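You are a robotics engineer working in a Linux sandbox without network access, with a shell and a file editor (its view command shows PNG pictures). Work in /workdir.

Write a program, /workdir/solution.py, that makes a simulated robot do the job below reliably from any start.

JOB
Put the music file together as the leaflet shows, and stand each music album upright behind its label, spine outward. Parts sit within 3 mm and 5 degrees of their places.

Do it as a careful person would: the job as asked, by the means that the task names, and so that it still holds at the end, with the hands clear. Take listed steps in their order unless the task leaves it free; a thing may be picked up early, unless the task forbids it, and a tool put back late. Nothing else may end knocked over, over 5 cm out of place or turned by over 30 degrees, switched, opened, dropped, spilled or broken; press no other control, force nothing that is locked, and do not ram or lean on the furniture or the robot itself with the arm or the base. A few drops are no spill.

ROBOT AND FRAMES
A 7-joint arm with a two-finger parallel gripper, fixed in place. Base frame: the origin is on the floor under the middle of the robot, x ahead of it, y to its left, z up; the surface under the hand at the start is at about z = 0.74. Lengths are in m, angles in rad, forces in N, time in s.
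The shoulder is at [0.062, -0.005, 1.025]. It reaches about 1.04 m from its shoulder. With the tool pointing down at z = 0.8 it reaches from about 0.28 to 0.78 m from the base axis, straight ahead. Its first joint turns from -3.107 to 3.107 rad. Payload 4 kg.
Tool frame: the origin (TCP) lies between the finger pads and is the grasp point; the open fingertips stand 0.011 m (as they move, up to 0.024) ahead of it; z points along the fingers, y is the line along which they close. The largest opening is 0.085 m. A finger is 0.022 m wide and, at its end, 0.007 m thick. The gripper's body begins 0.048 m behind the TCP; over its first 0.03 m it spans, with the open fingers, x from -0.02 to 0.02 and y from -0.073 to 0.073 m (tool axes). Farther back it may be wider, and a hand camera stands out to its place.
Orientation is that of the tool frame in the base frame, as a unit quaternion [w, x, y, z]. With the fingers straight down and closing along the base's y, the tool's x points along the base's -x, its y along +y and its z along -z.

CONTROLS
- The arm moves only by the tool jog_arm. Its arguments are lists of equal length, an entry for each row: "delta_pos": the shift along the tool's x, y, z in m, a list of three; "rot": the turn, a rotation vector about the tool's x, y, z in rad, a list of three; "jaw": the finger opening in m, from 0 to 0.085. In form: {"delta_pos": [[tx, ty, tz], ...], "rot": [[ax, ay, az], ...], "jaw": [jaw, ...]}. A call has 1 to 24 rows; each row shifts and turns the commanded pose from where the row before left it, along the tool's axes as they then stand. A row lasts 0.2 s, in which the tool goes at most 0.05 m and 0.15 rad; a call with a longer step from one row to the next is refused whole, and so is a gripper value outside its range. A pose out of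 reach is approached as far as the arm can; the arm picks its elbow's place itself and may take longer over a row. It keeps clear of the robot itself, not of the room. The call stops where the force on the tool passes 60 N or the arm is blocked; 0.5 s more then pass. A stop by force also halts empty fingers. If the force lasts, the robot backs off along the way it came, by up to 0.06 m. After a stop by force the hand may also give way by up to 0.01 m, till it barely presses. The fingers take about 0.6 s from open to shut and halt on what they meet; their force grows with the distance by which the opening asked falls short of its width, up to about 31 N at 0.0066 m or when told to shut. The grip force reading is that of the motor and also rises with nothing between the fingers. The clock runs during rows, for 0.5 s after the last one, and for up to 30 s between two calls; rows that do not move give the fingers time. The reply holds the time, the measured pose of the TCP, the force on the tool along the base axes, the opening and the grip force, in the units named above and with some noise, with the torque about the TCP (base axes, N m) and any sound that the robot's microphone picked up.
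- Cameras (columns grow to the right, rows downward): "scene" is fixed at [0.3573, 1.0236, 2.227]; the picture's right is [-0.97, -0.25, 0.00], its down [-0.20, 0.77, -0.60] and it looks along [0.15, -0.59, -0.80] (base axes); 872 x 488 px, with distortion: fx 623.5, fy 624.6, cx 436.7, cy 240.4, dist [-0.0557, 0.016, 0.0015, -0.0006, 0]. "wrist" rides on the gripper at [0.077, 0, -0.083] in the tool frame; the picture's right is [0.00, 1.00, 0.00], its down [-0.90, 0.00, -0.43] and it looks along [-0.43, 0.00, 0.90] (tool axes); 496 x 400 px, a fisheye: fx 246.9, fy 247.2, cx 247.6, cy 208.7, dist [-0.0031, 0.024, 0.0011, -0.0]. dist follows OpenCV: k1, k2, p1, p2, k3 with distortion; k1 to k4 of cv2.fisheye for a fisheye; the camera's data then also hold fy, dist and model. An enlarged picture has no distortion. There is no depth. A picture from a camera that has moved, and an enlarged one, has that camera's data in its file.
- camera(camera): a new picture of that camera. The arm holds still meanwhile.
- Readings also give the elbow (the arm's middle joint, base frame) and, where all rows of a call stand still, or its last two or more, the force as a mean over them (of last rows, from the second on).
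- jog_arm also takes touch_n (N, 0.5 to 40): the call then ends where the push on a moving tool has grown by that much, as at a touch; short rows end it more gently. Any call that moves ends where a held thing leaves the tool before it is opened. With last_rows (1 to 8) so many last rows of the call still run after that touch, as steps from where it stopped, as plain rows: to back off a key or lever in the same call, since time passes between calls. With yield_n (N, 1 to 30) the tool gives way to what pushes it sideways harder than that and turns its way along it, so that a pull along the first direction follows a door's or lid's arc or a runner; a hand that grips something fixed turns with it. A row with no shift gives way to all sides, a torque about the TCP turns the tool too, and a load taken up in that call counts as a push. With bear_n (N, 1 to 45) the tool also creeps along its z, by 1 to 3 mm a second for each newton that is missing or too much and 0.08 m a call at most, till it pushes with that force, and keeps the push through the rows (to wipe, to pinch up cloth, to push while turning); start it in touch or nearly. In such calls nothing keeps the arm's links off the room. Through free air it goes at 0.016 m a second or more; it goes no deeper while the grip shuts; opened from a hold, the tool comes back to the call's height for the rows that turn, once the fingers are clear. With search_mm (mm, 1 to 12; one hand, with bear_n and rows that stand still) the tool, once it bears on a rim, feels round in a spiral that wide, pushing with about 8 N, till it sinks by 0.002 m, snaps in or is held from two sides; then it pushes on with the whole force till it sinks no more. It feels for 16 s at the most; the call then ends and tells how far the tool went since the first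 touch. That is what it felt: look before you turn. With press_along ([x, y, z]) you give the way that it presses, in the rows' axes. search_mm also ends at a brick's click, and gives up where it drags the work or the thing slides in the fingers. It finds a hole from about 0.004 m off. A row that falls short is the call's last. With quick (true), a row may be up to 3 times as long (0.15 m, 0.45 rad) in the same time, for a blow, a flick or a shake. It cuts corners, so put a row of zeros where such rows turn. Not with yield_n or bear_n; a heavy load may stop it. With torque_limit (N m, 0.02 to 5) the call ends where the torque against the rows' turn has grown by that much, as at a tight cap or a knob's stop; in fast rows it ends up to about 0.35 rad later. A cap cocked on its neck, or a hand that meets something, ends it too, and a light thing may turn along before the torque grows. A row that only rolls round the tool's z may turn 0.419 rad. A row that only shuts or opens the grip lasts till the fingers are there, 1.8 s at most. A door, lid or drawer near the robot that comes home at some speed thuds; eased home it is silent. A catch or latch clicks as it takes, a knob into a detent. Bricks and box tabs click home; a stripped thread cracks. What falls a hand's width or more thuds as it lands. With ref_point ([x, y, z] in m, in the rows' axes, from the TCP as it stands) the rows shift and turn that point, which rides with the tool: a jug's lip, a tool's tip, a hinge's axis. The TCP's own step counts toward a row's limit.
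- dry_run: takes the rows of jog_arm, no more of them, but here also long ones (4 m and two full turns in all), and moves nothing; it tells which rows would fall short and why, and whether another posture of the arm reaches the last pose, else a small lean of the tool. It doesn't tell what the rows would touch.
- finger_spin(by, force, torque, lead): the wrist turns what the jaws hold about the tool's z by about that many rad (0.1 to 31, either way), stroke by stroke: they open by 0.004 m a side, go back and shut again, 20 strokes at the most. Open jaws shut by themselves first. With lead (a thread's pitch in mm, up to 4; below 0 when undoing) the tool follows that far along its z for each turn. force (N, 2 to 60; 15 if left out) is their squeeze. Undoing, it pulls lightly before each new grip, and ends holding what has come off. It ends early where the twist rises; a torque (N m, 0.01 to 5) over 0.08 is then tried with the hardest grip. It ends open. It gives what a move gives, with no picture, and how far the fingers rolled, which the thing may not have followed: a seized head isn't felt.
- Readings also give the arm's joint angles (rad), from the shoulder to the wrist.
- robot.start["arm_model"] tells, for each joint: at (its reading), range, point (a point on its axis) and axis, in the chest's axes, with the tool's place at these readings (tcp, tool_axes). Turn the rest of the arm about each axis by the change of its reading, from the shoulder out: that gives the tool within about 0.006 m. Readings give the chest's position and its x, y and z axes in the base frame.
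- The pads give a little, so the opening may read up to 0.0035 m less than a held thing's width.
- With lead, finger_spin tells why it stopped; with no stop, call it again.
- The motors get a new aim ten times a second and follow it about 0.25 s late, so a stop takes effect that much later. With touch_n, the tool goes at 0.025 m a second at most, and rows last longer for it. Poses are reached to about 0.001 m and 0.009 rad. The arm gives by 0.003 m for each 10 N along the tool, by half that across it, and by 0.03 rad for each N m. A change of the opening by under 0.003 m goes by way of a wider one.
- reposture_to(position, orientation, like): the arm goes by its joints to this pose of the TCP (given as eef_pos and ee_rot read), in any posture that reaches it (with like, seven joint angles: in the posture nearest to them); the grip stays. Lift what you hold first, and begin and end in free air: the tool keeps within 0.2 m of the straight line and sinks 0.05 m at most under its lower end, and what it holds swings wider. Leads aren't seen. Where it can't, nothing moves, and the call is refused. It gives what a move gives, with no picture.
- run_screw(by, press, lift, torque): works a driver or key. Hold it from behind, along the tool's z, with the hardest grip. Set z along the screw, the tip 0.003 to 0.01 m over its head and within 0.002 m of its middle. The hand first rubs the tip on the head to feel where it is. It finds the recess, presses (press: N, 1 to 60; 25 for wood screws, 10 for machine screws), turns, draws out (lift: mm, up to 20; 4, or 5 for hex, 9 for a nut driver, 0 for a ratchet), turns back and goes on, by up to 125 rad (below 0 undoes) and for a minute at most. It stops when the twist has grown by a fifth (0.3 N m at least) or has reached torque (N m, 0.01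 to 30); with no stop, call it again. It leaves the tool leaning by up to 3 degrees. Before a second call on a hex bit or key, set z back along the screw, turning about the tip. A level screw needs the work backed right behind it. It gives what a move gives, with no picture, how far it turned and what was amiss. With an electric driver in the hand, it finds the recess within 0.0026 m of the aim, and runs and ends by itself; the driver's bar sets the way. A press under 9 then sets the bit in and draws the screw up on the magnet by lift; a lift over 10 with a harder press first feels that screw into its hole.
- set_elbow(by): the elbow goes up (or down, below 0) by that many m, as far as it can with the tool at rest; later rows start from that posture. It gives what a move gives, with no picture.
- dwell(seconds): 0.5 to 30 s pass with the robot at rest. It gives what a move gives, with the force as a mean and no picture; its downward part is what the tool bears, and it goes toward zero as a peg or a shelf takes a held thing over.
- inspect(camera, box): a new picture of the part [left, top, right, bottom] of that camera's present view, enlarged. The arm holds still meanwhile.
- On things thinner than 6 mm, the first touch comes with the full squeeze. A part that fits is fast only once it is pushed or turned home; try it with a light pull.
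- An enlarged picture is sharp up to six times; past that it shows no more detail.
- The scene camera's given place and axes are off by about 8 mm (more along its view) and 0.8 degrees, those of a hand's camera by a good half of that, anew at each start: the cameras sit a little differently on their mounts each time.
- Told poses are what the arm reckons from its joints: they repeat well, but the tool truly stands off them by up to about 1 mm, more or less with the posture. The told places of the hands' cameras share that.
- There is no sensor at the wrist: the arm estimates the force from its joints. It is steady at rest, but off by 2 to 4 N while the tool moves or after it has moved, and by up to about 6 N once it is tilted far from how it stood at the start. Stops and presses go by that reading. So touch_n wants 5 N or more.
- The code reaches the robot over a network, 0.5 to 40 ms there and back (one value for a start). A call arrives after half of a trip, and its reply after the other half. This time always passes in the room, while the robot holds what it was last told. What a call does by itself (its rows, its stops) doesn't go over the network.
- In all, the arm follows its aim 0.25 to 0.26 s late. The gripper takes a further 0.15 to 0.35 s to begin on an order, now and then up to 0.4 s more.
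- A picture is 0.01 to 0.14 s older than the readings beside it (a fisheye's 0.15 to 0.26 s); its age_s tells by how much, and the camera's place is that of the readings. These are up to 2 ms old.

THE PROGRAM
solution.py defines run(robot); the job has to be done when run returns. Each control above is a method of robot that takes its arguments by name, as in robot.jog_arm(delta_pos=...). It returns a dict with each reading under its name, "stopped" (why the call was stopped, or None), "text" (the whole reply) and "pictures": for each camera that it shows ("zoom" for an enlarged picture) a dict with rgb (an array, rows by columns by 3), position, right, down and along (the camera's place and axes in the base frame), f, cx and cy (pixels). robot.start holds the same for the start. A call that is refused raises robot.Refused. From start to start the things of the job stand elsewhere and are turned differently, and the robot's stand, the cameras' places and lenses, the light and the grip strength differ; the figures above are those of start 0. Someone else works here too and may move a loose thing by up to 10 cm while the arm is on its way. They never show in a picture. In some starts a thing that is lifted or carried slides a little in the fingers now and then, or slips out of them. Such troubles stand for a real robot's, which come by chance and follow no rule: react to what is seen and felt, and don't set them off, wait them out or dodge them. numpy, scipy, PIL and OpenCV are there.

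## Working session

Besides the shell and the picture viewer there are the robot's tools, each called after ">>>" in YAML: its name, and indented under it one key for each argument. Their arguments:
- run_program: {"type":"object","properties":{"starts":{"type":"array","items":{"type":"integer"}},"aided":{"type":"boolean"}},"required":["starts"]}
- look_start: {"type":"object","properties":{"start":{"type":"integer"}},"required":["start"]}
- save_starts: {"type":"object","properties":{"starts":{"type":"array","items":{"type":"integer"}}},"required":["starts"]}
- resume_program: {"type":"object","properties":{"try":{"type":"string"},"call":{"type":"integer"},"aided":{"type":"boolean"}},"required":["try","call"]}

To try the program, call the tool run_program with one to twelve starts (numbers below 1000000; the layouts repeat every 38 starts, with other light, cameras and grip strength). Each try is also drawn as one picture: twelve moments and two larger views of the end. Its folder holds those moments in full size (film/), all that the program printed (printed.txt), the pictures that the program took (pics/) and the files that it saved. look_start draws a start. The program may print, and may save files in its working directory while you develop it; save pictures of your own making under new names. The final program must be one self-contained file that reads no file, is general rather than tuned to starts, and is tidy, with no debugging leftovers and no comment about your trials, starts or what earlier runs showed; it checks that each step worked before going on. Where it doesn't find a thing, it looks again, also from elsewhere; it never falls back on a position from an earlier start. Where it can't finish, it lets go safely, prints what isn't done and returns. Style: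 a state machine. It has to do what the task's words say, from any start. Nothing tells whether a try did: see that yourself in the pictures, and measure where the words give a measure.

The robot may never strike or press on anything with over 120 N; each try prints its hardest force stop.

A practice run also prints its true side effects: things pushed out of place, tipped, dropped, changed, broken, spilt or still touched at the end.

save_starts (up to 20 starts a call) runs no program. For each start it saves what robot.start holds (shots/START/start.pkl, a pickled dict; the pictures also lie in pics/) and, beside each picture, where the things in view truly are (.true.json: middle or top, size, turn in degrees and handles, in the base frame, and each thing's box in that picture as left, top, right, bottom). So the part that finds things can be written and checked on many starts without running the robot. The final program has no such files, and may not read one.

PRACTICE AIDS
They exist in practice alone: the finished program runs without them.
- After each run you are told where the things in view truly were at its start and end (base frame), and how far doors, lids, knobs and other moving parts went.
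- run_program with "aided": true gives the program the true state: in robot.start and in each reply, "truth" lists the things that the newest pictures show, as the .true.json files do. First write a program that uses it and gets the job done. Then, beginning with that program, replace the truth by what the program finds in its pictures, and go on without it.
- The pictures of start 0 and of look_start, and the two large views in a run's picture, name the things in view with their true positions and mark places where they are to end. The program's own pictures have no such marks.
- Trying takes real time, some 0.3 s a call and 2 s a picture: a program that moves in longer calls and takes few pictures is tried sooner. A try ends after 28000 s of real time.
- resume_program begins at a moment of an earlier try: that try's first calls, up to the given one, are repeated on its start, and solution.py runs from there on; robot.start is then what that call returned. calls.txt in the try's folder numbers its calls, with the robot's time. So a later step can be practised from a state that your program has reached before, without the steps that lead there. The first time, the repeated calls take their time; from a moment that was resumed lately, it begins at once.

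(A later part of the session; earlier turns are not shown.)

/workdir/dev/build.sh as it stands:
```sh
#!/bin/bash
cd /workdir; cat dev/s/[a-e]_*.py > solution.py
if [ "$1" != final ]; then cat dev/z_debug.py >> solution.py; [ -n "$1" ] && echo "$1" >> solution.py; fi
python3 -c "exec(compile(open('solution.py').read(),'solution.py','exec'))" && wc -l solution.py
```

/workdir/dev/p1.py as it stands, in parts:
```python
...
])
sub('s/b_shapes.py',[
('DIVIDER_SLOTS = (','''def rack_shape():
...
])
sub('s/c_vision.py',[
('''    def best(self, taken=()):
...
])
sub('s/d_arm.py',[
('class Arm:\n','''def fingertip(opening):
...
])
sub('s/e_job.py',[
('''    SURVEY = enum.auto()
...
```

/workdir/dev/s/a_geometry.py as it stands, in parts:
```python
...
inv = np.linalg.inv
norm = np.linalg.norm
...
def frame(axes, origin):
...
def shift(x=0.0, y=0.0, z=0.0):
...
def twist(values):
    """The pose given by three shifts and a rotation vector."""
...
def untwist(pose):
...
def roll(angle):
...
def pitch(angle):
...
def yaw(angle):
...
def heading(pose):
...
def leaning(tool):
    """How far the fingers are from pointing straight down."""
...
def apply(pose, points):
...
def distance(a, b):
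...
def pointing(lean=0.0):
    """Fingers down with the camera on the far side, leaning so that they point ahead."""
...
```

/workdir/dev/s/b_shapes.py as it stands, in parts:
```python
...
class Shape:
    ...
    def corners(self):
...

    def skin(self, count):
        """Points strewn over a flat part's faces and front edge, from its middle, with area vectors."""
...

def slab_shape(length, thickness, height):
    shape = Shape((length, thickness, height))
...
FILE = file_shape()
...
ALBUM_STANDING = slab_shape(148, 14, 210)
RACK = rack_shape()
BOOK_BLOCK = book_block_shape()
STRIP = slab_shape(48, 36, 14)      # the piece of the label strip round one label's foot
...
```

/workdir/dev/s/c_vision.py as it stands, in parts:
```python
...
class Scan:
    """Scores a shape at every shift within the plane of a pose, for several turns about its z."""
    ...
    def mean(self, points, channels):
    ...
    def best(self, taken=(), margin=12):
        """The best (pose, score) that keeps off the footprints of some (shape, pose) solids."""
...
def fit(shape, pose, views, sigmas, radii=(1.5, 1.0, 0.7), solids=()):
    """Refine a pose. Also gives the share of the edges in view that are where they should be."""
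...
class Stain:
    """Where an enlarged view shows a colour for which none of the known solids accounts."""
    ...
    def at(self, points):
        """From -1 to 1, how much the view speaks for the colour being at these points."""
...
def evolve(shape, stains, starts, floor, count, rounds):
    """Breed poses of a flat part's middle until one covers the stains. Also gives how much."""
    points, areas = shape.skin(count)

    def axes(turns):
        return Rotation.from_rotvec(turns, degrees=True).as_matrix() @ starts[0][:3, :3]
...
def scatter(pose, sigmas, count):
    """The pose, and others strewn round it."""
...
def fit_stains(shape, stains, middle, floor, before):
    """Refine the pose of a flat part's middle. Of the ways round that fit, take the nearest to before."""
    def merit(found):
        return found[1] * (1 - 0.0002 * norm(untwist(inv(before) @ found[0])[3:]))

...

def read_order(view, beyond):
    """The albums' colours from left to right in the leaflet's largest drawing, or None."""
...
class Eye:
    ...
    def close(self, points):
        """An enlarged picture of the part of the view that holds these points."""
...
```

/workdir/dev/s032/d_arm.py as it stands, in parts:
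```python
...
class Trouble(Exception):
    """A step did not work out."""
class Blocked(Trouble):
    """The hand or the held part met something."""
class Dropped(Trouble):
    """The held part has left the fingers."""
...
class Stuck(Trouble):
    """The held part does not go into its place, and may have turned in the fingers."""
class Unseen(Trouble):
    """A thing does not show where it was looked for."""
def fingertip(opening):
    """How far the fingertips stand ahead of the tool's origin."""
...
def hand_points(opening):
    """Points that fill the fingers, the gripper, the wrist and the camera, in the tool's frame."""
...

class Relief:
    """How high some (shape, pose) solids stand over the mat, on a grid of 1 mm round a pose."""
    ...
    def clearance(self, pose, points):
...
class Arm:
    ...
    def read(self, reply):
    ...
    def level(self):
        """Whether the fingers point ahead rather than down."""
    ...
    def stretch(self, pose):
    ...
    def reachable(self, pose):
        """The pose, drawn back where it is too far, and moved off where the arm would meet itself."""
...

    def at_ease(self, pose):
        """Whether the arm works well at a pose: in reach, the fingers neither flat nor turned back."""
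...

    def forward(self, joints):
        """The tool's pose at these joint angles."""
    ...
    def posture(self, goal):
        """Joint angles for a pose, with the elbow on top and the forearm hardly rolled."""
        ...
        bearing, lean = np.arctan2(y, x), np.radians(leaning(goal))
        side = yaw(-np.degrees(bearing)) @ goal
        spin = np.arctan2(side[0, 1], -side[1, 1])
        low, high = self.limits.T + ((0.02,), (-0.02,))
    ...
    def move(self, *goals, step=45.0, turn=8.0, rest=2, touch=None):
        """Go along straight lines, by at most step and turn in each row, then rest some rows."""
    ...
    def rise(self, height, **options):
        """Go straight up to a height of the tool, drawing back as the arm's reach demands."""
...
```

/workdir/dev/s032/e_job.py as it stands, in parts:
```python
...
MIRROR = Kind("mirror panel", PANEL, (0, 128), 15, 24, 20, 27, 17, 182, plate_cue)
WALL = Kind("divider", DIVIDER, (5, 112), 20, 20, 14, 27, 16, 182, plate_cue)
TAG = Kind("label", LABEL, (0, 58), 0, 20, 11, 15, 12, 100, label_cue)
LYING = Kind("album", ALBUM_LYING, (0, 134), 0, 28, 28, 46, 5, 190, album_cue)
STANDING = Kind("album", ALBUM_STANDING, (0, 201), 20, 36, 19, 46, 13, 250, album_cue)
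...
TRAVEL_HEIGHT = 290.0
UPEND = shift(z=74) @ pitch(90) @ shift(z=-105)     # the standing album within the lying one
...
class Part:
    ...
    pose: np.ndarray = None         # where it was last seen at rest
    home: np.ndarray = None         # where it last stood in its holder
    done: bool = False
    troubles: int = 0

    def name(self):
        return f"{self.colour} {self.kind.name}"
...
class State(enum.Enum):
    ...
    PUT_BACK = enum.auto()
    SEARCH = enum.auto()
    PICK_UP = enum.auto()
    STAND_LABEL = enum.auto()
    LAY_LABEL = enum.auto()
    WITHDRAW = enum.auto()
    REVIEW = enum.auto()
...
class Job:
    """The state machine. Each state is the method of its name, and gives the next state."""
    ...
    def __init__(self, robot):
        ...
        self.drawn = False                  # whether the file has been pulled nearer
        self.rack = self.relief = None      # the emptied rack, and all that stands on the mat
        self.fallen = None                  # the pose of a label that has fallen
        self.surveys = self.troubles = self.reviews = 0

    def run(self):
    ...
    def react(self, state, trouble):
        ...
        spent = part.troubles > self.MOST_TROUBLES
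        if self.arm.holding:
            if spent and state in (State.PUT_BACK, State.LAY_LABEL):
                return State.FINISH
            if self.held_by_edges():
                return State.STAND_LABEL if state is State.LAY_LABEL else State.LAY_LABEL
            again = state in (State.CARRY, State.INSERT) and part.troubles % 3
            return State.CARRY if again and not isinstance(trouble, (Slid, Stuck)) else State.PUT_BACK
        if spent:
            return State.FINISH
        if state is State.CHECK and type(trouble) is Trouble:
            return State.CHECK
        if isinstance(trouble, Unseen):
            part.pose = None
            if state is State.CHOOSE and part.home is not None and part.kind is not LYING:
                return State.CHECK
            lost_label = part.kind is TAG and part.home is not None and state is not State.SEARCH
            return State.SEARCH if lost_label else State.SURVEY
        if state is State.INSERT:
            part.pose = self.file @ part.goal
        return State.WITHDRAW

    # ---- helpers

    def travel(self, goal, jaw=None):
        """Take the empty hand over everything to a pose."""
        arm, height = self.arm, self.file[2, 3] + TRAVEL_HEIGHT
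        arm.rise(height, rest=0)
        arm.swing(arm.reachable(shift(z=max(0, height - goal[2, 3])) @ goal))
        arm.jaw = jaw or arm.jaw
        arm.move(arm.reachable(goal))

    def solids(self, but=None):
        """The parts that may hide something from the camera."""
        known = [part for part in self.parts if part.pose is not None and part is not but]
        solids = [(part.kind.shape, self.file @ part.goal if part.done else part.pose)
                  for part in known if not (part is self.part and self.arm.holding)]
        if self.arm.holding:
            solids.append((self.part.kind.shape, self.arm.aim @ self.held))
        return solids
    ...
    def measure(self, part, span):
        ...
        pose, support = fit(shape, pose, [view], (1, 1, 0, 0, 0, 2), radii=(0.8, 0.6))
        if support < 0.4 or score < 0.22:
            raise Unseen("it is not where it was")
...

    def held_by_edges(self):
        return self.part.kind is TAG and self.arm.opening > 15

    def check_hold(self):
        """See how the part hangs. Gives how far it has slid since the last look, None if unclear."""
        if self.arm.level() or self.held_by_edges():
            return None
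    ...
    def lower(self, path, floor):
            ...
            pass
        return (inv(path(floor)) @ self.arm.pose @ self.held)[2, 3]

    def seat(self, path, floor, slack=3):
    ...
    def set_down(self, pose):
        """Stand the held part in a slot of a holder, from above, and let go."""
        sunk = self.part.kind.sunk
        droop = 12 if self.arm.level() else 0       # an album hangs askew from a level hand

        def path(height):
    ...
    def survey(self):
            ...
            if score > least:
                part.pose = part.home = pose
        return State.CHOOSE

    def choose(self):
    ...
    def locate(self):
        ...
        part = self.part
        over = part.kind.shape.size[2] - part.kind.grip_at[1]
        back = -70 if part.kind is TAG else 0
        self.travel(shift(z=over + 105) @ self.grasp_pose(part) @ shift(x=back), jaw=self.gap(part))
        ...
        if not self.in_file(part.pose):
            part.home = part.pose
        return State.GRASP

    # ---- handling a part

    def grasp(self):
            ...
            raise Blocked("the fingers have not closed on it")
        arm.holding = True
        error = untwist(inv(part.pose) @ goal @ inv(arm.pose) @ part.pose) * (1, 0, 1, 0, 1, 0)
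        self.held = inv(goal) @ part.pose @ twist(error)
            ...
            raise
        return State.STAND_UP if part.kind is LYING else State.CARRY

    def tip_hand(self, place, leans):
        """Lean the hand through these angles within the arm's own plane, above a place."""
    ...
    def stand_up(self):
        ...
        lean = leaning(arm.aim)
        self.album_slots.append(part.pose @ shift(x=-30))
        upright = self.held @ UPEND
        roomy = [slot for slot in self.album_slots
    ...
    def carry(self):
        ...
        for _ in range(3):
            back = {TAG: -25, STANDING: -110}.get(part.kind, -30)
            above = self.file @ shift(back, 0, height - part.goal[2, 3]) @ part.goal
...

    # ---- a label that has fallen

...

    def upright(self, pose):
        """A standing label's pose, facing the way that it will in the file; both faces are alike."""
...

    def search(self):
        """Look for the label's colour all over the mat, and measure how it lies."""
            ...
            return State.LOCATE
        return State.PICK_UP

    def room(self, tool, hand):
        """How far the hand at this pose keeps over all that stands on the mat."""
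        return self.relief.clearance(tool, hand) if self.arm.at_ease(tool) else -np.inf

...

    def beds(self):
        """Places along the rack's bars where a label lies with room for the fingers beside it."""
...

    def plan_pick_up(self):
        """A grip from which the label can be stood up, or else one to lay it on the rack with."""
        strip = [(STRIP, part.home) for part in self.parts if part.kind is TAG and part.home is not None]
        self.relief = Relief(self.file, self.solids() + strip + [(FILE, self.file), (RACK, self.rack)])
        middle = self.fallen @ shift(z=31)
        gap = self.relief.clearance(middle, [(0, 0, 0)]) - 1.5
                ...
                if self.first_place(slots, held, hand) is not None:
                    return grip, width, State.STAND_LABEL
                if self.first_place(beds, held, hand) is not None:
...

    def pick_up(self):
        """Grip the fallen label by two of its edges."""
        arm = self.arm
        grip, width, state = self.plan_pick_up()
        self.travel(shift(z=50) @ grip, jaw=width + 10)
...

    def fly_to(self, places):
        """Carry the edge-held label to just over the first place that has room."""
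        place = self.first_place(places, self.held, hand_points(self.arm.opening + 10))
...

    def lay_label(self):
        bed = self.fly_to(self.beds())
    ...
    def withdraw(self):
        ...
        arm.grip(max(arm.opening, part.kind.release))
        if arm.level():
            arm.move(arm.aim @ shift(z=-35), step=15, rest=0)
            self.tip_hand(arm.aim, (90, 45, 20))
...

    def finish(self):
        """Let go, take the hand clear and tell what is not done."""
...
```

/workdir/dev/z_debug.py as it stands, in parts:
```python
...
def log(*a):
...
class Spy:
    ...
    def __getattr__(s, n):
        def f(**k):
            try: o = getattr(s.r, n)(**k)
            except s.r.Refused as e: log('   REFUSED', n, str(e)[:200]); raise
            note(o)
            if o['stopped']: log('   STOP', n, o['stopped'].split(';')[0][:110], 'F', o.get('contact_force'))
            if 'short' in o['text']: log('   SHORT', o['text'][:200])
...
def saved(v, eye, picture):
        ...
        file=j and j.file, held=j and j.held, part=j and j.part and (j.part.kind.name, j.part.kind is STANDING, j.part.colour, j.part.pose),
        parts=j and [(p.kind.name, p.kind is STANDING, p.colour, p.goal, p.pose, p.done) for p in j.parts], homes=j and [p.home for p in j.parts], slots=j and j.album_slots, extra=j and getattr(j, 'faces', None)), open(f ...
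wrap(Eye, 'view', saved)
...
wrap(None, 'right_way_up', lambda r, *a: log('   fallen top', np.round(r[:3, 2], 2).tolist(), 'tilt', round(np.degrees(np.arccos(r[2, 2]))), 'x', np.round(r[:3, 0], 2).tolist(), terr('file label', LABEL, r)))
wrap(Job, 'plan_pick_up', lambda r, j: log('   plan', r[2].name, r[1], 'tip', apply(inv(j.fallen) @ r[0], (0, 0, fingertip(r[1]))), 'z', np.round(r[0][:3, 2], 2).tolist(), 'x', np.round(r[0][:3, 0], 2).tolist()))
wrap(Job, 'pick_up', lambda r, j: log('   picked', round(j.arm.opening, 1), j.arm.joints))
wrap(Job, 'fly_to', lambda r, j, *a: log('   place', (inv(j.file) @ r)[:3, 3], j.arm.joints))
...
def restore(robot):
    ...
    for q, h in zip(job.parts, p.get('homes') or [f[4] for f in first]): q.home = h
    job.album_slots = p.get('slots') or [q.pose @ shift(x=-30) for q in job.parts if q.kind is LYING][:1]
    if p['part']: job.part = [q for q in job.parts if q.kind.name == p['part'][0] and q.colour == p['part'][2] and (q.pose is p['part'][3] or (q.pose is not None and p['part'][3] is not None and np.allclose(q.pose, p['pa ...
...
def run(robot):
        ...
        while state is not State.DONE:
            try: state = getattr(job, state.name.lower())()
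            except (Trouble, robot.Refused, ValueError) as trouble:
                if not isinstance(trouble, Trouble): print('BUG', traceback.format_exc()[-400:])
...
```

```bash
cd /workdir; grep -h ' rack v' runs/*/log.txt | cut -c1-120; python3 - <<'E'
import sys; sys.path.insert(0,'dev'); from sub import sub
sub('s/b_shapes.py',[
(("    def skin(","def slab_shape"),'''    def covers(self, points, margin=0.0):
        """Which points lie within the shape, or within a margin round it."""
        low, high = self.boxes[:, 0] - margin, self.boxes[:, 1] + margin
        return ((points[:, None] >= low) & (points[:, None] <= high)).all(2).any(1)

    def skin(self, count):
        """Points strewn over a flat part's faces and front edge, each with its area as a vector."""
        length, thickness, height = self.size
        x, z = (np.arange(count)[:, None] * (0.754878, 0.569840) % 1 * (length, height)).T
        sides, front = np.arange(count) % 2 * 2 - 1, np.linspace(0, self.boxes[0, 1, 2], count // 20)
        points = np.r_[np.c_[x - length / 2, sides * thickness / 2, z], [(-length / 2, 0, z) for z in front]]
        areas = np.r_[np.outer(sides, (0, 2 * length * height / count, 0)),
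                      [(-thickness * front[1], 0, 0)] * len(front)]
        return points[self.covers(points)], areas[self.covers(points)]


'''),])
sub('s/c_vision.py',[
("    points, areas = shape.skin(count)\n","    points, areas = shape.skin(count)\n    points -= shape.size * (0, 0, 0.5)\n"),
("(1 - 0.0002 * norm(","(1 - 0.0005 * norm("),
("def read_order(",'''def head_first(middle, stains):
    """The pose of a flat-lying album's middle, turned so that its title is near its head."""
    def ink(pose):
        side = np.sign(pose[2, 1]) * ALBUM_STANDING.size[1] / 2
        title = apply(pose, [(x, side, z) for x in range(-30, 31, 2) for z in range(56, 80, 2)])
        shown = np.concatenate([stain.at(title) for stain in stains])
        return np.mean(1 - shown[shown != 0]) if shown.any() else 0.3

    return max((middle, middle @ roll(180)), key=ink)


def read_order('''),
])
sub('s/d_arm.py',[
("class Relief:",'''def face_grips(shape):
    """Ways to pinch a flat part at its rim, the surest first.

    Each is the tool's pose in the part's frame before the fingers shut, its pose once they have
    drawn the part straight, and the opening to come with.
    """
    points, grips = shape.skin(6000)[0], []
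    body = hand_points(0)
    body = body[(abs(body[:, 1]) < 1) & (body[:, 2] < -40)]
    for lean in range(-90, 91, 15):
        across, _, along = apply(inv(pointing(lean)), points).T
        for x, depth in itertools.product(np.arange(across.min() + 9, across.max() - 9, 10), (28, 18, 11)):
            line = along[abs(across - x) < 3]
            pad = pointing(lean) @ shift(x, 0, line.min() + depth / 2)
            for turn in (0, 180):
                back = shift(z=depth / 2 - fingertip(20)) @ yaw(turn)
                if np.ptp(line) < depth + 5 or shape.covers(apply(pad @ back, body), 8).any():
                    continue
                for askew in (0, 12, -12, 24, -24, 36, -36):
                    opening = round(shape.size[1] + 12 + depth * np.tan(np.radians(abs(askew))))
                    risk = 2 * abs(askew) - 1.5 * depth + abs(pad[0, 3]) / 3 + abs(lean - 20) / 5 + turn / 12
                    grips.append((risk, pad @ roll(askew) @ back, pad @ back, opening))
    return [grip[1:] for grip in sorted(grips, key=lambda grip: grip[0])]


class Relief:'''),
(("    def at_ease(","    def forward("),'''    def at_ease(self, pose, most_lean):
        """Whether the arm works well at a pose: in reach, the fingers neither too flat nor turned back."""
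        return (self.NEAREST < self.stretch(pose) < self.FARTHEST - 15
                and leaning(pose) < most_lean and pose[0, 2] > -0.3)

    def attains(self, pose):
        """Whether the joints' ranges allow a pose."""
        return norm(untwist(inv(pose) @ self.forward(self.posture(pose)))) < 2

'''),
("""        side = yaw(-np.degrees(bearing)) @ goal
""","""        righting = Rotation.align_vectors([(0, 0, -1)], [goal[:3, 2]])[0].as_matrix()
        side = yaw(-np.degrees(bearing))[:3, :3] @ righting @ goal[:3, :3]
"""),
])
sub('s/e_job.py',[
("""    home: np.ndarray = None         # where it last stood in its holder
    done: bool = False
""","""    home: np.ndarray = None         # where it last stood in its holder
    done: bool = False
    first: np.ndarray = None        # where it was first seen
    dropped: bool = False
"""),
("""    SEARCH = enum.auto()
    PICK_UP = enum.auto()
    STAND_LABEL = enum.auto()
    LAY_LABEL = enum.auto()
""","""    SEARCH_LABEL = enum.auto()
    PICK_UP_LABEL = enum.auto()
    LAY_LABEL = enum.auto()
    SEARCH_BOARD = enum.auto()
    PICK_UP_BOARD = enum.auto()
    STAND_FALLEN = enum.auto()
"""),
("""        self.rack = self.relief = None      # the emptied rack, and all that stands on the mat
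        self.fallen = None                  # the pose of a label that has fallen
""","""        self.rack = self.relief = None      # the emptied rack, and all that stands on the mat
        self.fallen = None                  # the pose of a fallen part, until it stands again
"""),
(("        if self.arm.holding:\n            if spent and","    # ---- helpers"),'''        if self.arm.holding:
            return self.react_holding(state, trouble, spent)
        if spent:
            return State.FINISH
        if state is State.CHECK and type(trouble) is Trouble:
            return State.CHECK
        if isinstance(trouble, Unseen):
            return self.look_again(state)
        if state is State.INSERT:
            part.pose = self.file @ part.goal
        if isinstance(trouble, Dropped) and part.kind is not TAG:
            part.pose, part.dropped = None, True
        return State.WITHDRAW

    def react_holding(self, state, trouble, spent):
        """Try again with the part in the hand, or put it down to grip it afresh."""
        if spent and state in (State.PUT_BACK, State.LAY_LABEL, State.STAND_FALLEN):
            return State.FINISH
        if self.fallen is not None:
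            lay = self.part.kind is TAG and state is not State.LAY_LABEL
            return State.LAY_LABEL if lay else State.STAND_FALLEN
        again = state in (State.CARRY, State.INSERT) and self.part.troubles % 3
        return State.CARRY if again and not isinstance(trouble, (Slid, Stuck)) else State.PUT_BACK

    def look_again(self, state):
        """The next way to look for the part: in the holders, in the file, or all over the mat."""
        part = self.part
        part.pose = None
        if part.home is None or state in (State.SEARCH_LABEL, State.SEARCH_BOARD):
            return State.SURVEY
        if state is State.CHOOSE:
            in_file = part.kind is TAG or part.kind is not LYING and self.surveys % 2 == 0
            return State.CHECK if in_file else State.SEARCH_BOARD
        if part.kind is TAG:
            return State.SEARCH_LABEL
        return State.SEARCH_BOARD if part.dropped else State.SURVEY

'''),
(('        """Take the empty hand over everything','        arm.rise(height, rest=0)\n        arm.swing'),'''        """Take the hand, and what it holds, over everything to a pose."""
        arm, height = self.arm, self.file[2, 3] + TRAVEL_HEIGHT
        if arm.holding:
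            height += self.part.kind.carried - 60
        elif max(leaning(arm.aim), leaning(goal)) > 50:
            height += 70
'''),
("        if support < 0.4 or score < 0.22:","        if support < 0.4 or score < (0.45 if part.kind is STANDING else 0.22):"),
(("    def held_by_edges(","    def check_hold("),""),
("        if self.arm.level() or self.held_by_edges():","        if self.arm.level() or self.fallen is not None:"),
("        return (inv(path(floor)) @ self.arm.pose @ self.held)[2, 3]\n","        return (self.arm.pose @ self.held - path(floor))[2, 3]\n"),
("        droop = 12 if self.arm.level() else 0       # an album hangs askew from a level hand\n",
 "        askew = self.arm.level() or self.fallen is not None and self.part.kind is not TAG\n        droop = 12 if askew else 0\n"),
("                part.pose = part.home = pose\n","                part.pose = part.home = pose\n                part.first = pose if part.first is None else part.first\n"),
("""        over = part.kind.shape.size[2] - part.kind.grip_at[1]
        back = -70""","""        self.fallen = None
        over = part.kind.shape.size[2] - part.kind.grip_at[1]
        back = -70"""),
("""            part.home = part.pose
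        return State.GRASP""","""            part.home = part.pose
        if part.kind is LYING:
            self.album_slots.append(part.pose @ shift(x=-30))
        return State.GRASP"""),
("        self.album_slots.append(part.pose @ shift(x=-30))\n        upright","        upright"),
("        arm.holding = True\n        error","        arm.holding, part.dropped = True, False\n        error"),
("""            raise
        return State.STAND_UP""","""            raise
        if part.kind.cue is plate_cue and not self.in_file(part.pose):
            self.step_aside()
        return State.STAND_UP"""),
("    def tip_hand(",'''    def step_aside(self):
        """Bring a plate over a gap in the rack, where it would stay on edge if it fell."""
        outward = np.sign((inv(self.file) @ self.part.pose)[1, 3])
        way = self.file[:3, :3] @ (-40, outward * (-20 if self.part.kind is MIRROR else 20), 4)
        self.arm.move(self.arm.reachable(shift(*way) @ self.arm.aim), step=20, rest=0)

    def tip_hand('''),
("{TAG: -25, STANDING: -110}.get(part.kind, -30)","{TAG: -25, STANDING: -55}.get(part.kind, -30)"),
(("    # ---- a label that has fallen","    def upright("),'''    # ---- a part that has fallen

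    def holder(self, *names):
        """The pose of the holder in which parts of these names stood at first."""
        firsts = [part.first for part in self.parts if part.kind.name in names and part.first is not None]
        x, y, _ = np.mean([first[:3, 3] for first in firsts], 0)
        return shift(x, y, self.file[2, 3]) @ yaw(np.median([heading(first) for first in firsts]))

    def surroundings(self):
        """All that is known to stand on the mat, but for the fallen part."""
        rack = self.holder(MIRROR.name, WALL.name) if self.rack is None else self.rack
        strip = [(STRIP, part.first) for part in self.parts if part.kind is TAG and part.first is not None]
        return self.solids() + strip + [(FILE, self.file), (RACK, rack), (BOOK_BLOCK, self.holder(LYING.name))]

    def room(self, tool, hand):
        """How far the hand at this pose keeps over all that stands on the mat."""
        at_ease = self.arm.at_ease(tool, 58.5 if self.part.kind is TAG else 100)
        return self.relief.clearance(tool, hand) if at_ease else -np.inf

    def first_place(self, places, held, hand):
        return next((place for place in places if self.room(place @ inv(held), hand) > 1
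                     and self.arm.attains(place @ inv(held))), None)

    def slots(self):
        """The free places in the part's holder, each facing all the ways in which it may stand."""
        kind = self.part.kind
        if kind is STANDING:
            return self.album_slots[::-1]
        names = (TAG.name,) if kind is TAG else (MIRROR.name, WALL.name)
        homes = [part.home for part in self.parts
                 if part.kind.name in names and (part.done or part is self.part)]
        homes.sort(key=lambda home: -distance(home, self.file))
        return [home @ yaw(turn) for home in homes for turn in ((0,) if kind is WALL else (0, 180))]

    def fly_to(self, places):
        """Carry the fallen part to just over the first place that has room."""
        place = self.first_place(places, self.held, hand_points(self.arm.opening + 10))
        if place is None:
            raise Stuck("the hand has no room to put it down")
        self.travel(shift(z=self.part.kind.sunk + 55) @ place @ inv(self.held))
        return place

    def stand_fallen(self):
        """Stand the part in its holder, from where it is gripped in the usual way."""
        part = self.part
        self.set_down(self.fly_to(self.slots()))
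        if part.kind is TAG:
            part.pose = self.upright(part.pose)
        elif part.pose[0, 0] < 0:
            part.pose = part.pose @ yaw(180)
        return State.WITHDRAW

    # ---- a fallen panel, divider or album

    def stain(self, tool, middle, size):
        """What shows of the part's colour in a cube round a point, seen with the tool at a pose."""
        self.travel(tool, jaw=85)
        view = self.eye.close(middle + np.array(list(itertools.product((-size, size), repeat=3))))
        alike = [(part.kind.shape, part.pose) for part in self.parts
                 if part.pose is not None and part.kind.cue is plate_cue
                 and (part.kind is MIRROR or self.part.kind.cue is plate_cue)]
        return Stain(view, self.part.colour, self.surroundings(), alike)

    def search_board(self):
        """Look for the part's colour from all round, and measure how it lies."""
        part, aside = self.part, (0, 30, -30)[self.part.troubles % 3]
        part.pose = None
        if part.kind is LYING:
            part.kind, part.home = STANDING, part.home @ shift(x=-30)
            self.album_slots.append(part.home)
        shape, floor = part.kind.shape, self.file[2, 3] - 6
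        side = np.sign((inv(self.file) @ part.home)[1, 3])
        stains = [self.stain(self.file @ shift(aside - 70, side * y, 340) @ pointing(5),
                             apply(self.file, (-40, side * y, 60)), 180) for y in (360, 220, 80, -60)]
        grid = apply(self.file, np.mgrid[-260:200:9, -540:540:9, 0:210:12].reshape(3, -1).T)
        places = grid[np.argsort(-sum(stain.at(grid) for stain in stains))[:1000:5]]
        turns = scatter(self.file, (0, 0, 0, 60, 25, 60 if part.kind is MIRROR else 25), len(places))
        starts = [frame(turn[:3, :3], place) for turn, place in zip(turns, places)]
        middle, cover = evolve(shape, stains, starts, floor, 250, 60)
        if cover < 0.01:
            raise Unseen("it does not show on the mat")
        spot = shift(middle[0, 3], middle[1, 3], self.file[2, 3] + 330)
        for x, y, turn in ((-10, 130, 0), (-10, -130, 0), (aside - 130, -90, 180), (aside - 130, 90, 180)):
            stains.append(self.stain(spot @ shift(x, y) @ pointing(8) @ yaw(turn), middle[:3, 3], 110))
        middle, _ = evolve(shape, stains, scatter(middle, [20] * 6, 60) + starts[::2], floor, 250, 60)
        middle, _ = fit_stains(shape, stains, middle, floor, self.file)
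        if part.kind is STANDING and abs(middle[2, 1]) > 0.9:
            middle = head_first(middle, stains)
        self.fallen = middle @ shift(z=-shape.size[2] / 2)
        along, *others = abs(untwist(inv(part.home) @ self.fallen))
        if max(others) < 5:
            part.pose = part.home @ shift(x=(inv(part.home) @ self.fallen)[0, 3])
            return State.LOCATE
        return State.PICK_UP_BOARD

    def plan_board_grip(self):
        """A grip that has room where the part lies, and also where it is to be stood."""
        self.relief = Relief(self.file, self.surroundings())
        grips, slots = face_grips(self.part.kind.shape), self.slots()
        hands = {opening: hand_points(opening) for opening in {grip[2] for grip in grips}}
        for margin, (grip, straight, opening) in itertools.product((4, 0), grips):
            way = [self.fallen @ grip @ shift(z=-back) for back in (0, 20, 45, 70)]
            if (all(self.room(tool, hands[opening]) > margin for tool in way)
                    and self.first_place(slots, inv(straight), hands[opening]) is not None
                    and self.arm.attains(way[0]) and self.arm.attains(way[-1])):
                return way[0], inv(straight), opening
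        raise Trouble("the fingers have no room round it")

    def pick_up_board(self):
        """Pinch the fallen part at its rim and lift it free."""
        arm, thickness = self.arm, self.part.kind.shape.size[1]
        grip, self.held, opening = self.plan_board_grip()
        self.travel(grip @ shift(z=-70), jaw=opening)
        arm.move(grip @ shift(z=-36), grip, step=20, touch=12)
        arm.grip(0)
        if not max(1.2, thickness - 3) < arm.opening < opening - 3:
            arm.grip(opening)
            raise Blocked("the fingers have not closed on it")
        arm.holding = True
        arm.rise(arm.aim[2, 3] + 70, step=6)
        return State.STAND_FALLEN

    # ---- a fallen label

    def find_rack(self):
        """Measure the emptied rack; it stands where the panel and the dividers stood."""
        guess = self.holder(MIRROR.name, WALL.name)
        self.travel(guess @ shift(-70, 0, 200) @ pointing(20))
        view = self.eye.close(apply(guess, RACK.corners()))
        pose, _ = Scan(RACK, guess, [view], (15, 15), np.arange(-4, 4.1, 1), 0.75).best()
        pose, support = fit(RACK, pose, [view], (2, 2, 0, 0, 0, 1))
        self.rack = pose if support > 0.4 else guess

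'''),
("    def search(self):","    def search_label(self):"),
("        return State.PICK_UP\n","        return State.PICK_UP_LABEL\n"),
(("""    def room(self, tool, hand):
        \"\"\"How far the hand at this pose keeps over all that stands on the mat.\"\"\"
        return self.relief""","    def beds("),""),
("    def plan_pick_up(self):","    def plan_label_grip(self):"),
(("        strip = [(STRIP, part.home) for","        middle = self.fallen @ shift(z=31)"),"        self.relief = Relief(self.file, self.surroundings())\n"),
("return grip, width, State.STAND_LABEL","return grip, width, State.STAND_FALLEN"),
("    def pick_up(self):","    def pick_up_label(self):"),
("self.plan_pick_up()","self.plan_label_grip()"),
(('''    def fly_to(self, places):
        """Carry the edge-held''',"    def lay_label("),""),
(("        if arm.level():\n            arm.move(arm.aim @ shift(z=-35)","    def finish("),'''        if arm.level() or self.fallen is not None and part.kind is not TAG:
            arm.move(arm.aim @ shift(z=-45), step=15, rest=0)
        if arm.level() and self.fallen is None:
            self.tip_hand(arm.aim, (90, 45, 20))
        arm.rise(min(arm.aim[2, 3] + 60, self.file[2, 3] + TRAVEL_HEIGHT), step=15)
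        if part.troubles > self.MOST_TROUBLES:
            return State.FINISH
        return State.LOCATE if part.pose is not None else self.look_again(State.WITHDRAW)

'''),
])
E
dev/build.sh final; grep -n 'SEARCH\b\|PICK_UP\b\|STAND_LABEL' dev/s/*.py
```

```text
  527    rack v3 scan 0.83 fit [1.0] [ 12.3 256.2   0.   -1.2]
  576    rack v3 scan 0.84 fit [1.0] [ 11.4 257.9   0.    0.7]
  576    rack v3 scan 0.85 fit [1.0] [ 11.5 258.    0.    0.7]
  604    rack v3 scan 0.83 fit [1.0] [ 11.2 255.5   0.   -1.2]
  585    rack v3 scan 0.88 fit [1.0] [ 12.  257.8   0.    0.4]
  570    rack v2 scan 0.86 fit [1.0] [ 11.3 257.9   0.    0.7]
1888 solution.py
```

```bash
cd /workdir; python3 - <<'E'
import sys; sys.path.insert(0,'dev'); from sub import sub
sub('z_debug.py',[
("wrap(Job, 'plan_pick_up',","wrap(Job, 'plan_label_grip',"),
("wrap(Job, 'pick_up', lambda r, j: log('   picked', round(j.arm.opening, 1), j.arm.joints))",
"""wrap(Job, 'pick_up_label', lambda r, j: log('   picked', round(j.arm.opening, 1), j.arm.joints))
wrap(Job, 'pick_up_board', lambda r, j: log('   picked', round(j.arm.opening, 1), j.arm.joints))
def relpose(j, P): return f"{(inv(j.file) @ P @ shift(z=j.part.kind.shape.size[2] / 2))[:3, 3]} rot {untwist(inv(j.file) @ P)[3:]} tilt {np.degrees(np.arccos(min(1, P[2, 2]))):.0f}"
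wrap(Job, 'search_board', lambda r, j: log('   board', f'v{D.n}', relpose(j, j.fallen), perr(j.part, j.fallen), 'cover', D.last.pop('cover', None), r.name))
wrap(None, 'evolve', lambda r, *a: D.last.__setitem__('cover', round(r[1], 3)))
wrap(Job, 'plan_board_grip', lambda r, j: log('   plan', r[2], 'tip', apply(inv(j.fallen) @ r[0], (0, 0, 24)), 'askew', round(norm(untwist(inv(j.fallen) @ r[0] @ r[1])[3:])), 'z', np.round(r[0][:3, 2], 2).tolist(), 'x', np.round(r[0][:3, 0], 2).tolist(), 'lean', round(leaning(inv(r[1])))))
wrap(Arm, 'grip', lambda r, a, o: D.job and D.job.fallen is not None and log('   grip', o, '->', round(a.opening, 1), a.force))
D.drops = None; D.state = None
def dropping(s, k):
    j = D.job
    if not (D.drops and D.state in ('CARRY', 'STAND_UP') and j.arm.holding): return False
    what = D.drops(j)
    if what is None: return False
    P = j.arm.aim
    for i, (d, r) in enumerate(zip(k['delta_pos'], k['rot'])):
        P = P @ twist(np.r_[np.multiply(d, 1e3), np.degrees(r)]); Q = inv(j.file) @ P @ j.held
        if (Q[2, 3] > what[1] if what[0] == 'z' else abs(Q[1, 3]) < what[1] or i == len(k['rot']) - 1 and abs(Q[1, 3]) < 75):
            n = min(len(k['rot']), i + 4); k['delta_pos'], k['rot'] = k['delta_pos'][:n] + [[0, 0, 0]] * 4, k['rot'][:n] + [[0, 0, 0]] * 4
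            k['jaw'] = k['jaw'][:i] + [(j.part.kind.shape.size[1] + 4) / 1e3] * (n - i + 4)
            for q in k: k[q] = k[q][:24]
            log('   TESTDROP', what, Q[:3, 3]); j.part.tests = getattr(j.part, 'tests', 0) + 1
            return True
    return False"""),
("""            try: o = getattr(s.r, n)(**k)
""","""            drop = n == 'jog_arm' and dropping(s, k)
            try: o = getattr(s.r, n)(**k)
"""),
("""            if o['stopped']: log(""","""            if drop: a = D.job.arm; a.read(o); a.aim, a.holding = a.pose, False; D.job.part.troubles = min(D.job.part.troubles, 3); raise Dropped('test')
            if o['stopped']: log("""),
("""    job.album_slots = p.get""","""    for q, f in zip(job.parts, next(f['parts'] for f in (pickle.load(open(f'/workdir/runs/{run}/v{n:03d}.pkl', 'rb')) for n in range(15, 60)) if f['part']) if not p.get('firsts') else [[0] * 4 + [f] for f in p['firsts']]): q.first = f[4] if p.get('firsts') or f[4] is None else f[4]
    job.album_slots = p.get"""),
("homes=j and [p.home for p in j.parts],","homes=j and [p.home for p in j.parts], firsts=j and [p.first for p in j.parts], fallen=j and j.fallen,"),
("            try: state = getattr(job, state.name.lower())()\n            except (Trouble","            D.state = state.name\n            try: state = getattr(job, state.name.lower())()\n            except (Trouble"),
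])
E
awk '$2>=367 && $2<=372' runs/032_start63/calls.txt | cut -c1-100; awk '$2>=809 && $2<=813' runs/032_start66/calls.txt | cut -c1-100; sed -n '/def react(/,/def react_holding/p' dev/s/e_job.py
```

```text
249 367.5 s jog_arm
250 368.6 s jog_arm
251 370.5 s reposture_to
252 371.8 s jog_arm
253 371.9 s inspect
581 810.0 s jog_arm
582 811.1 s jog_arm
    def react(self, state, trouble):
        """The state that deals with a step gone wrong."""
        part = self.part
        print(f"{state.name.lower()}{f' ({part.name()})' if part else ''}: {trouble}")
        if state is State.FINISH:
            return State.DONE
        if part is None:
            self.troubles += 1
            if self.troubles > self.MOST_TROUBLES:
                return State.FINISH
            return State.CHOOSE if self.parts else State.FIND_FILE
        part.troubles += 1
        spent = part.troubles > self.MOST_TROUBLES
        if self.arm.holding:
            return self.react_holding(state, trouble, spent)
        if spent:
            return State.FINISH
        if state is State.CHECK and type(trouble) is Trouble:
            return State.CHECK
        if isinstance(trouble, Unseen):
            return self.look_again(state)
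        if state is State.INSERT:
            part.pose = self.file @ part.goal
        if isinstance(trouble, Dropped) and part.kind is not TAG:
            part.pose, part.dropped = None, True
        return State.WITHDRAW

    def react_holding(self, state, trouble, spent):
```

>>> save_starts:
  starts: [63,66]

```text
shots/63: start.pkl, pics/000_scene.true.json, pics/000_wrist.true.json
shots/66: start.pkl, pics/000_scene.true.json, pics/000_wrist.true.json
```

```bash
cd /workdir; cat > dev/x/r6.py <<'E'
def stop(job): D.until = lambda j, s: s.name == 'CHOOSE' and j.part.done
def lost(job): job.arm.holding = False; job.arm.jaw = 20; job.part.pose = None; job.part.dropped = True
def drops(*seq):
    def f(job): D.drops = lambda j: seq[getattr(j.part, 'tests', 0)] if getattr(j.part, 'tests', 0) < len(seq) else None
    return f
RESUME = [('032_start63', 250, 65, 'SEARCH_BOARD', stop, lost), ('032_start66', 582, 138, 'SEARCH_BOARD', stop, lost)]
E
dev/build.sh "$(cat dev/x/r6.py)"
```

```text
2038 solution.py
```

>>> resume_program:
  try: "032_start63"
  call: 250
  aided: true

```text
start 63: the program ran to its end; ended at 527 s after 98 calls; force stops 0; side effects: none; picture: runs/034_start63/film.png
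truly, at the start (base frame, m): mirror panel middle [0.585, 0.388, 0.833], turned 0.0 degrees; file divider middle [0.585, 0.348, 0.815], turned -90.0 degrees; file divider middle [0.585, 0.308, 0.815], turned -90.0 degrees; file divider middle [0.585, 0.268, 0.815], turned -90.0 degrees; file divider middle [0.585, 0.228, 0.815], turned -90.0 degrees; file label middle [0.42, 0.262, 0.784], turned -90.0 degrees; music album middle [0.555, -0.215, 0.827], turned -90.0 degrees; file label middle [0.42, 0.406, 0.784], turned -90.0 degrees; music album middle [0.555, -0.307, 0.827], turned -90.0 degrees; file label middle [0.42, 0.214, 0.784], turned -90.0 degrees; music album middle [0.555, -0.169, 0.827], turned -90.0 degrees; file label middle [0.42, 0.358, 0.784], turned -90.0 degrees; music album middle [0.555, -0.261, 0.827], turned -90.0 degrees; file label middle [0.42, 0.31, 0.784], turned -90.0 degrees; music album middle [0.555, -0.123, 0.827], turned -90.0 degrees; book block middle [0.555, -0.215, 0.772], turned -90.0 degrees
truly, at the end (base frame, m): mirror panel middle [0.656, 0.05, 0.839], turned 90.0 degrees; file divider middle [0.574, 0.098, 0.821], turned -90.0 degrees; file divider middle [0.574, 0.002, 0.821], turned -90.0 degrees; file divider middle [0.574, 0.034, 0.821], turned -90.0 degrees; file divider middle [0.575, 0.066, 0.821], turned -90.0 degrees; file label middle [0.42, 0.262, 0.784], turned -90.0 degrees; music album middle [0.555, -0.215, 0.827], turned -90.0 degrees; file label middle [0.42, 0.406, 0.784], turned -90.0 degrees; music album middle [0.555, -0.307, 0.827], turned -90.0 degrees; file label middle [0.42, 0.214, 0.784], turned -90.0 degrees; music album middle [0.555, -0.169, 0.827], turned -90.0 degrees; file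 label middle [0.42, 0.358, 0.784], turned -90.0 degrees; music album middle [0.555, -0.261, 0.827], turned -90.0 degrees; file label middle [0.42, 0.31, 0.784], turned -90.0 degrees; music album middle [0.555, -0.123, 0.827], turned -90.0 degrees; music file middle [0.574, 0.05, 0.818], turned -90.0 degrees
```

```bash
cd /workdir; grep -v END runs/034_start63/log.txt | cut -c1-220 | head -40; ls runs | tail -3
```

```text
  369 SEARCH_BOARD pink divider [ 0.2  0.2  0.   1.7  0.1  0.9 -0.2] 
  408    board v9 [-12.3 144.6  23.7] rot [-73.3   0.   -0.6] tilt 73 err [-1.1  4.1  1.2] tyaw -90.0 tilt 70 cover 0.576 PICK_UP_BOARD
  408 PICK_UP_BOARD pink divider [ 0.7  0.3 -0.1  1.4  0.1  1.3  2.4] 
  408    plan 28 tip [-49.    5.8  79.3] askew 24 z [0.24, -0.73, -0.64] x [0.97, 0.24, 0.08] lean 15
  437    grip 0 -> 12.0 [-1.  -0.1  2.8]
  440    picked 3.9 [ 0.9  1.   0.   1.3  0.7  1.5 -1. ]
  440 STAND_FALLEN pink divider [ 0.9  1.   0.   1.3  0.7  1.5 -1. ] 
  447    place [ 14.8 337.8   5.9] [ 0.8  0.7  0.   1.3  0.2  1.  -0.9]
  462    feel 51 0.3 0.8 -1.2 -2.4 -1.7 -1.2 -1.3 -1.0 -0.8 -0.1 -0.9 -0.8 0.3
  465    STOP jog_arm stopped in row 9: the force on the tool changed by as much as was asked F [-0.4, 0.9, 0.4]
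  465    lower 3.9 F [-0.4  0.9  0.4]
  466    grip 20 -> 19.9 [-0.9  0.3 -0.4]
  466 WITHDRAW pink divider [ 0.8  0.8  0.   1.4  0.2  0.8 -0.9] 
  467    grip 19.900000000000002 -> 19.9 [-1.4 -0.4 -1.2]
  470 LOCATE pink divider [ 0.8  0.6  0.   1.3  0.2  1.1 -0.9] 
  475    measure v10 scan 0.7 fit [0.98] [587.6 393.4 753.4  -0.2] err [-1.4  2.4  0.9] tyaw -91.0 tilt 1
  477    measure v11 scan 0.64 fit [0.96] [588.3 393.2 753.4  -0.2] err [-0.7  2.2  0.9] tyaw -91.0 tilt 1
  477 GRASP pink divider [ 0.8  0.8  0.   1.2  0.3  0.9 -0.9] 
  481    sag v12 [1.0, 0.47]
  483    sag v13 [0.13, 0.42]
  483    hold v13 scan None fit [1.0] grip [  4.5  -0.3 113. ] err [-0.3  0.5 -0.1] tyaw -90.0 tilt 0
  484 CARRY pink divider [ 0.8  0.7  0.   1.3  0.3  0.9 -1. ] 
  491    file v14 scan None fit [0.77] [572.3  51.2 747.4   0.2] err [-1.7  1.2 -0.1] tyaw -90.0 tilt 0
  491    sag v15 [0.0, 0.55]
  491    hold v15 scan None fit [1.0] grip [  4.5  -0.2 113. ] err [-0.1  1.3  1. ] tyaw -90.0 tilt 0
  491 INSERT pink divider [ 0.2  0.2  0.1  1.7  0.1  0.9 -0.2] 
  492    file v16 scan None fit [0.65] [572.2  51.4 747.5   0.1] err [-1.8  1.4  0. ] tyaw -90.0 tilt 0
  492    sag v17 [0.0, 0.53]
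  492    hold v17 scan None fit [1.0] grip [  4.5  -0.2 113. ] err [-0.7  1.2  1.2] tyaw -90.0 tilt 8
  503    feel 90 0.1 1.2 1.8 1.6 1.9 1.1 1.7 1.8
  516    feel 66 1.0 1.1 1.8 0.8 0.9 1.3 0.2 -0.9
  520    STOP jog_arm stopped in row 10: the force on the tool changed by as much as was asked F [0.7, 1.7, 2.1]
  520    lower -0.2 F [0.7 1.7 2.1]
  523 CHECK pink divider [ 0.2  0.4  0.   1.8  0.1  0.5 -0.2] 
  527    file v19 scan None fit [0.81] [572.5  51.5 747.5   0. ] err [-1.5  1.5  0. ] tyaw -90.0 tilt 0
  527    verify pink divider v19 scan 0.56 fit [0.99] [ 0.3  0.4 -0.4 -0.  -0.2  0. ] True err [-0.9  1.9  0.6] tyaw -90.0 tilt 0
032_start88
032_start93
034_start63
```

```bash
cd /workdir; python3 - <<'E'
import sys; sys.path.insert(0,'dev'); from sub import sub
sub('s/e_job.py',[
(("        names = (TAG.name,) if kind","        homes.sort("),"        homes = [part.home for part in self.parts if part.kind is kind and (part.done or part is self.part)]\n"),
])
E
cat > dev/t25.py <<'E'
exec(open('/workdir/dev/t.py').read())
class Fake:
    class Refused(Exception): pass
def job_at(run,n,start):
    r=Fake(); r.start=pickle.load(open(f'shots/{start}/start.pkl','rb')); job=Job(r)
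    p=pickle.load(open(f'runs/{run}/v{n:03d}.pkl','rb')); job.file=p['file']
    job.parts=[Part(STANDING if q[1] else KINDS[q[0]],q[2],q[3],q[4],h,q[5]) for q,h in zip(p['parts'],p['homes'])]
    f=next(f['parts'] for f in (pickle.load(open(f'runs/{run}/v{k:03d}.pkl','rb')) for k in range(15,60)) if f['part'])
    for q,g in zip(job.parts,f): q.first=g[4]
    job.part=[q for q,raw in zip(job.parts,p['parts']) if raw[4] is p['part'][3]][0]
    job.album_slots=p['slots']; job.part.pose=None
    return job
def trial(job,name,rel):
    job.fallen=job.file@rel; t=time.time()
    try:
        g,h,o=job.plan_board_grip(); 
        print(f'{name:28s}',o,'tip',apply(inv(job.fallen)@g,(0,0,24)).round(),'askew',round(norm(untwist(inv(job.fallen)@g@h)[3:])),'z',g[:3,2],'x',g[:3,0],'lean',round(leaning(inv(h))),round(time.time()-t,1))
    except Trouble as e: print(f'{name:28s}','NONE',round(time.time()-t,1))
if __name__=='__main__':
  for run,nd,na in (('032_start63',65,None),('032_start66',None,138)):
    if nd:
        job=job_at(run,nd,run[9:])
        trial(job,'70 deg',shift(-29,84,1)@roll(-70))
        trial(job,'on wall 30',shift(-29,83+64,1)@roll(30))
        trial(job,'on wall 44',shift(-29,168,1)@roll(44))
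        trial(job,'on wall 8',shift(-29,103,1)@roll(8))
        trial(job,'flat on rack',shift(-29,190,33)@roll(-90))
        trial(job,'gap 34',shift(-29,191,7)@roll(-34))
        trial(job,'flat on file',shift(-29,-60,143)@roll(-90))
        trial(job,'in file pitched',shift(-10,30,45)@pitch(30))
    if na:
        job=job_at(run,na,run[9:])
        trial(job,'standing',shift(-86,-92,0))
        trial(job,'lean file 20',shift(-50,-140,0)@roll(-20))
        trial(job,'flat on albums',shift(-50,-320,161)@roll(-90))
        trial(job,'flat on albums2',shift(-50,-120,161)@roll(90))
        trial(job,'lean albums 35',shift(-50,-350,30)@roll(-35))
        trial(job,'lying in slot',shift(14,-310,6)@UPEND)
        for q in job.parts:
            if q.kind is LYING: q.pose=None
        trial(job,'flat on block',shift(-30,-170,58)@roll(90))
        trial(job,'70 on block',shift(-30,-92,6)@roll(58))
E
python3 dev/t25.py
```

```text
70 deg                       28 tip [-40.   6.  83.] askew 24 z [ 0.24 -0.69 -0.68] x [0.97 0.24 0.09] lean 15 1.7
on wall 30                   16 tip [-75.   0.  61.] askew 0 z [ 0.26  0.48 -0.84] x [ 0.97 -0.13  0.22] lean 15 1.4
on wall 44                   16 tip [-77.  -0.  68.] askew 0 z [ 0.26  0.67 -0.69] x [ 0.97 -0.18  0.19] lean 15 1.4
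on wall 8                    16 tip [-75.  -0.  61.] askew 0 z [ 0.26  0.13 -0.96] x [ 0.97 -0.03  0.26] lean 15 1.3
flat on rack                 NONE 2.6
gap 34                       16 tip [-1.  0. 94.] askew 0 z [ 0.26 -0.54 -0.8 ] x [0.97 0.15 0.21] lean 15 1.3
flat on file                 16 tip [-37.   0.  84.] askew 0 z [ 0.71 -0.71 -0.  ] x [0.71 0.71 0.  ] lean 45 1.3
in file pitched              16 tip [-22.   0. 101.] askew 0 z [-0.  0. -1.] x [1. 0. 0.] lean 30 1.3
standing                     26 tip [  0.   0. 182.] askew 0 z [ 0.26  0.   -0.97] x [0.97 0.01 0.26] lean 15 0.4
lean file 20                 26 tip [  0.  -0. 182.] askew 0 z [ 0.26 -0.33 -0.91] x [0.97 0.1  0.24] lean 15 0.4
flat on albums               26 tip [-25.   0. 190.] askew 0 z [ 0.71 -0.7  -0.  ] x [0.7  0.71 0.  ] lean 45 0.5
flat on albums2              26 tip [  3.   0. 190.] askew 0 z [ 0.7   0.71 -0.  ] x [ 0.71 -0.7   0.  ] lean 45 0.5
lean albums 35               26 tip [  0.   0. 182.] askew 0 z [ 0.26 -0.55 -0.79] x [0.96 0.16 0.21] lean 15 0.4
lying in slot                26 tip [-46.  -0.  59.] askew 0 z [-0.  0. -1.] x [1.   0.01 0.  ] lean 90 0.4
flat on block                38 tip [-42.  -6. 192.] askew 24 z [ 0.64  0.65 -0.41] x [ 0.71 -0.7   0.  ] lean 45 0.8
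70 on block                  26 tip [  2.  -0. 186.] askew 0 z [ 0.49  0.74 -0.46] x [ 0.87 -0.42  0.26] lean 30 0.5
```

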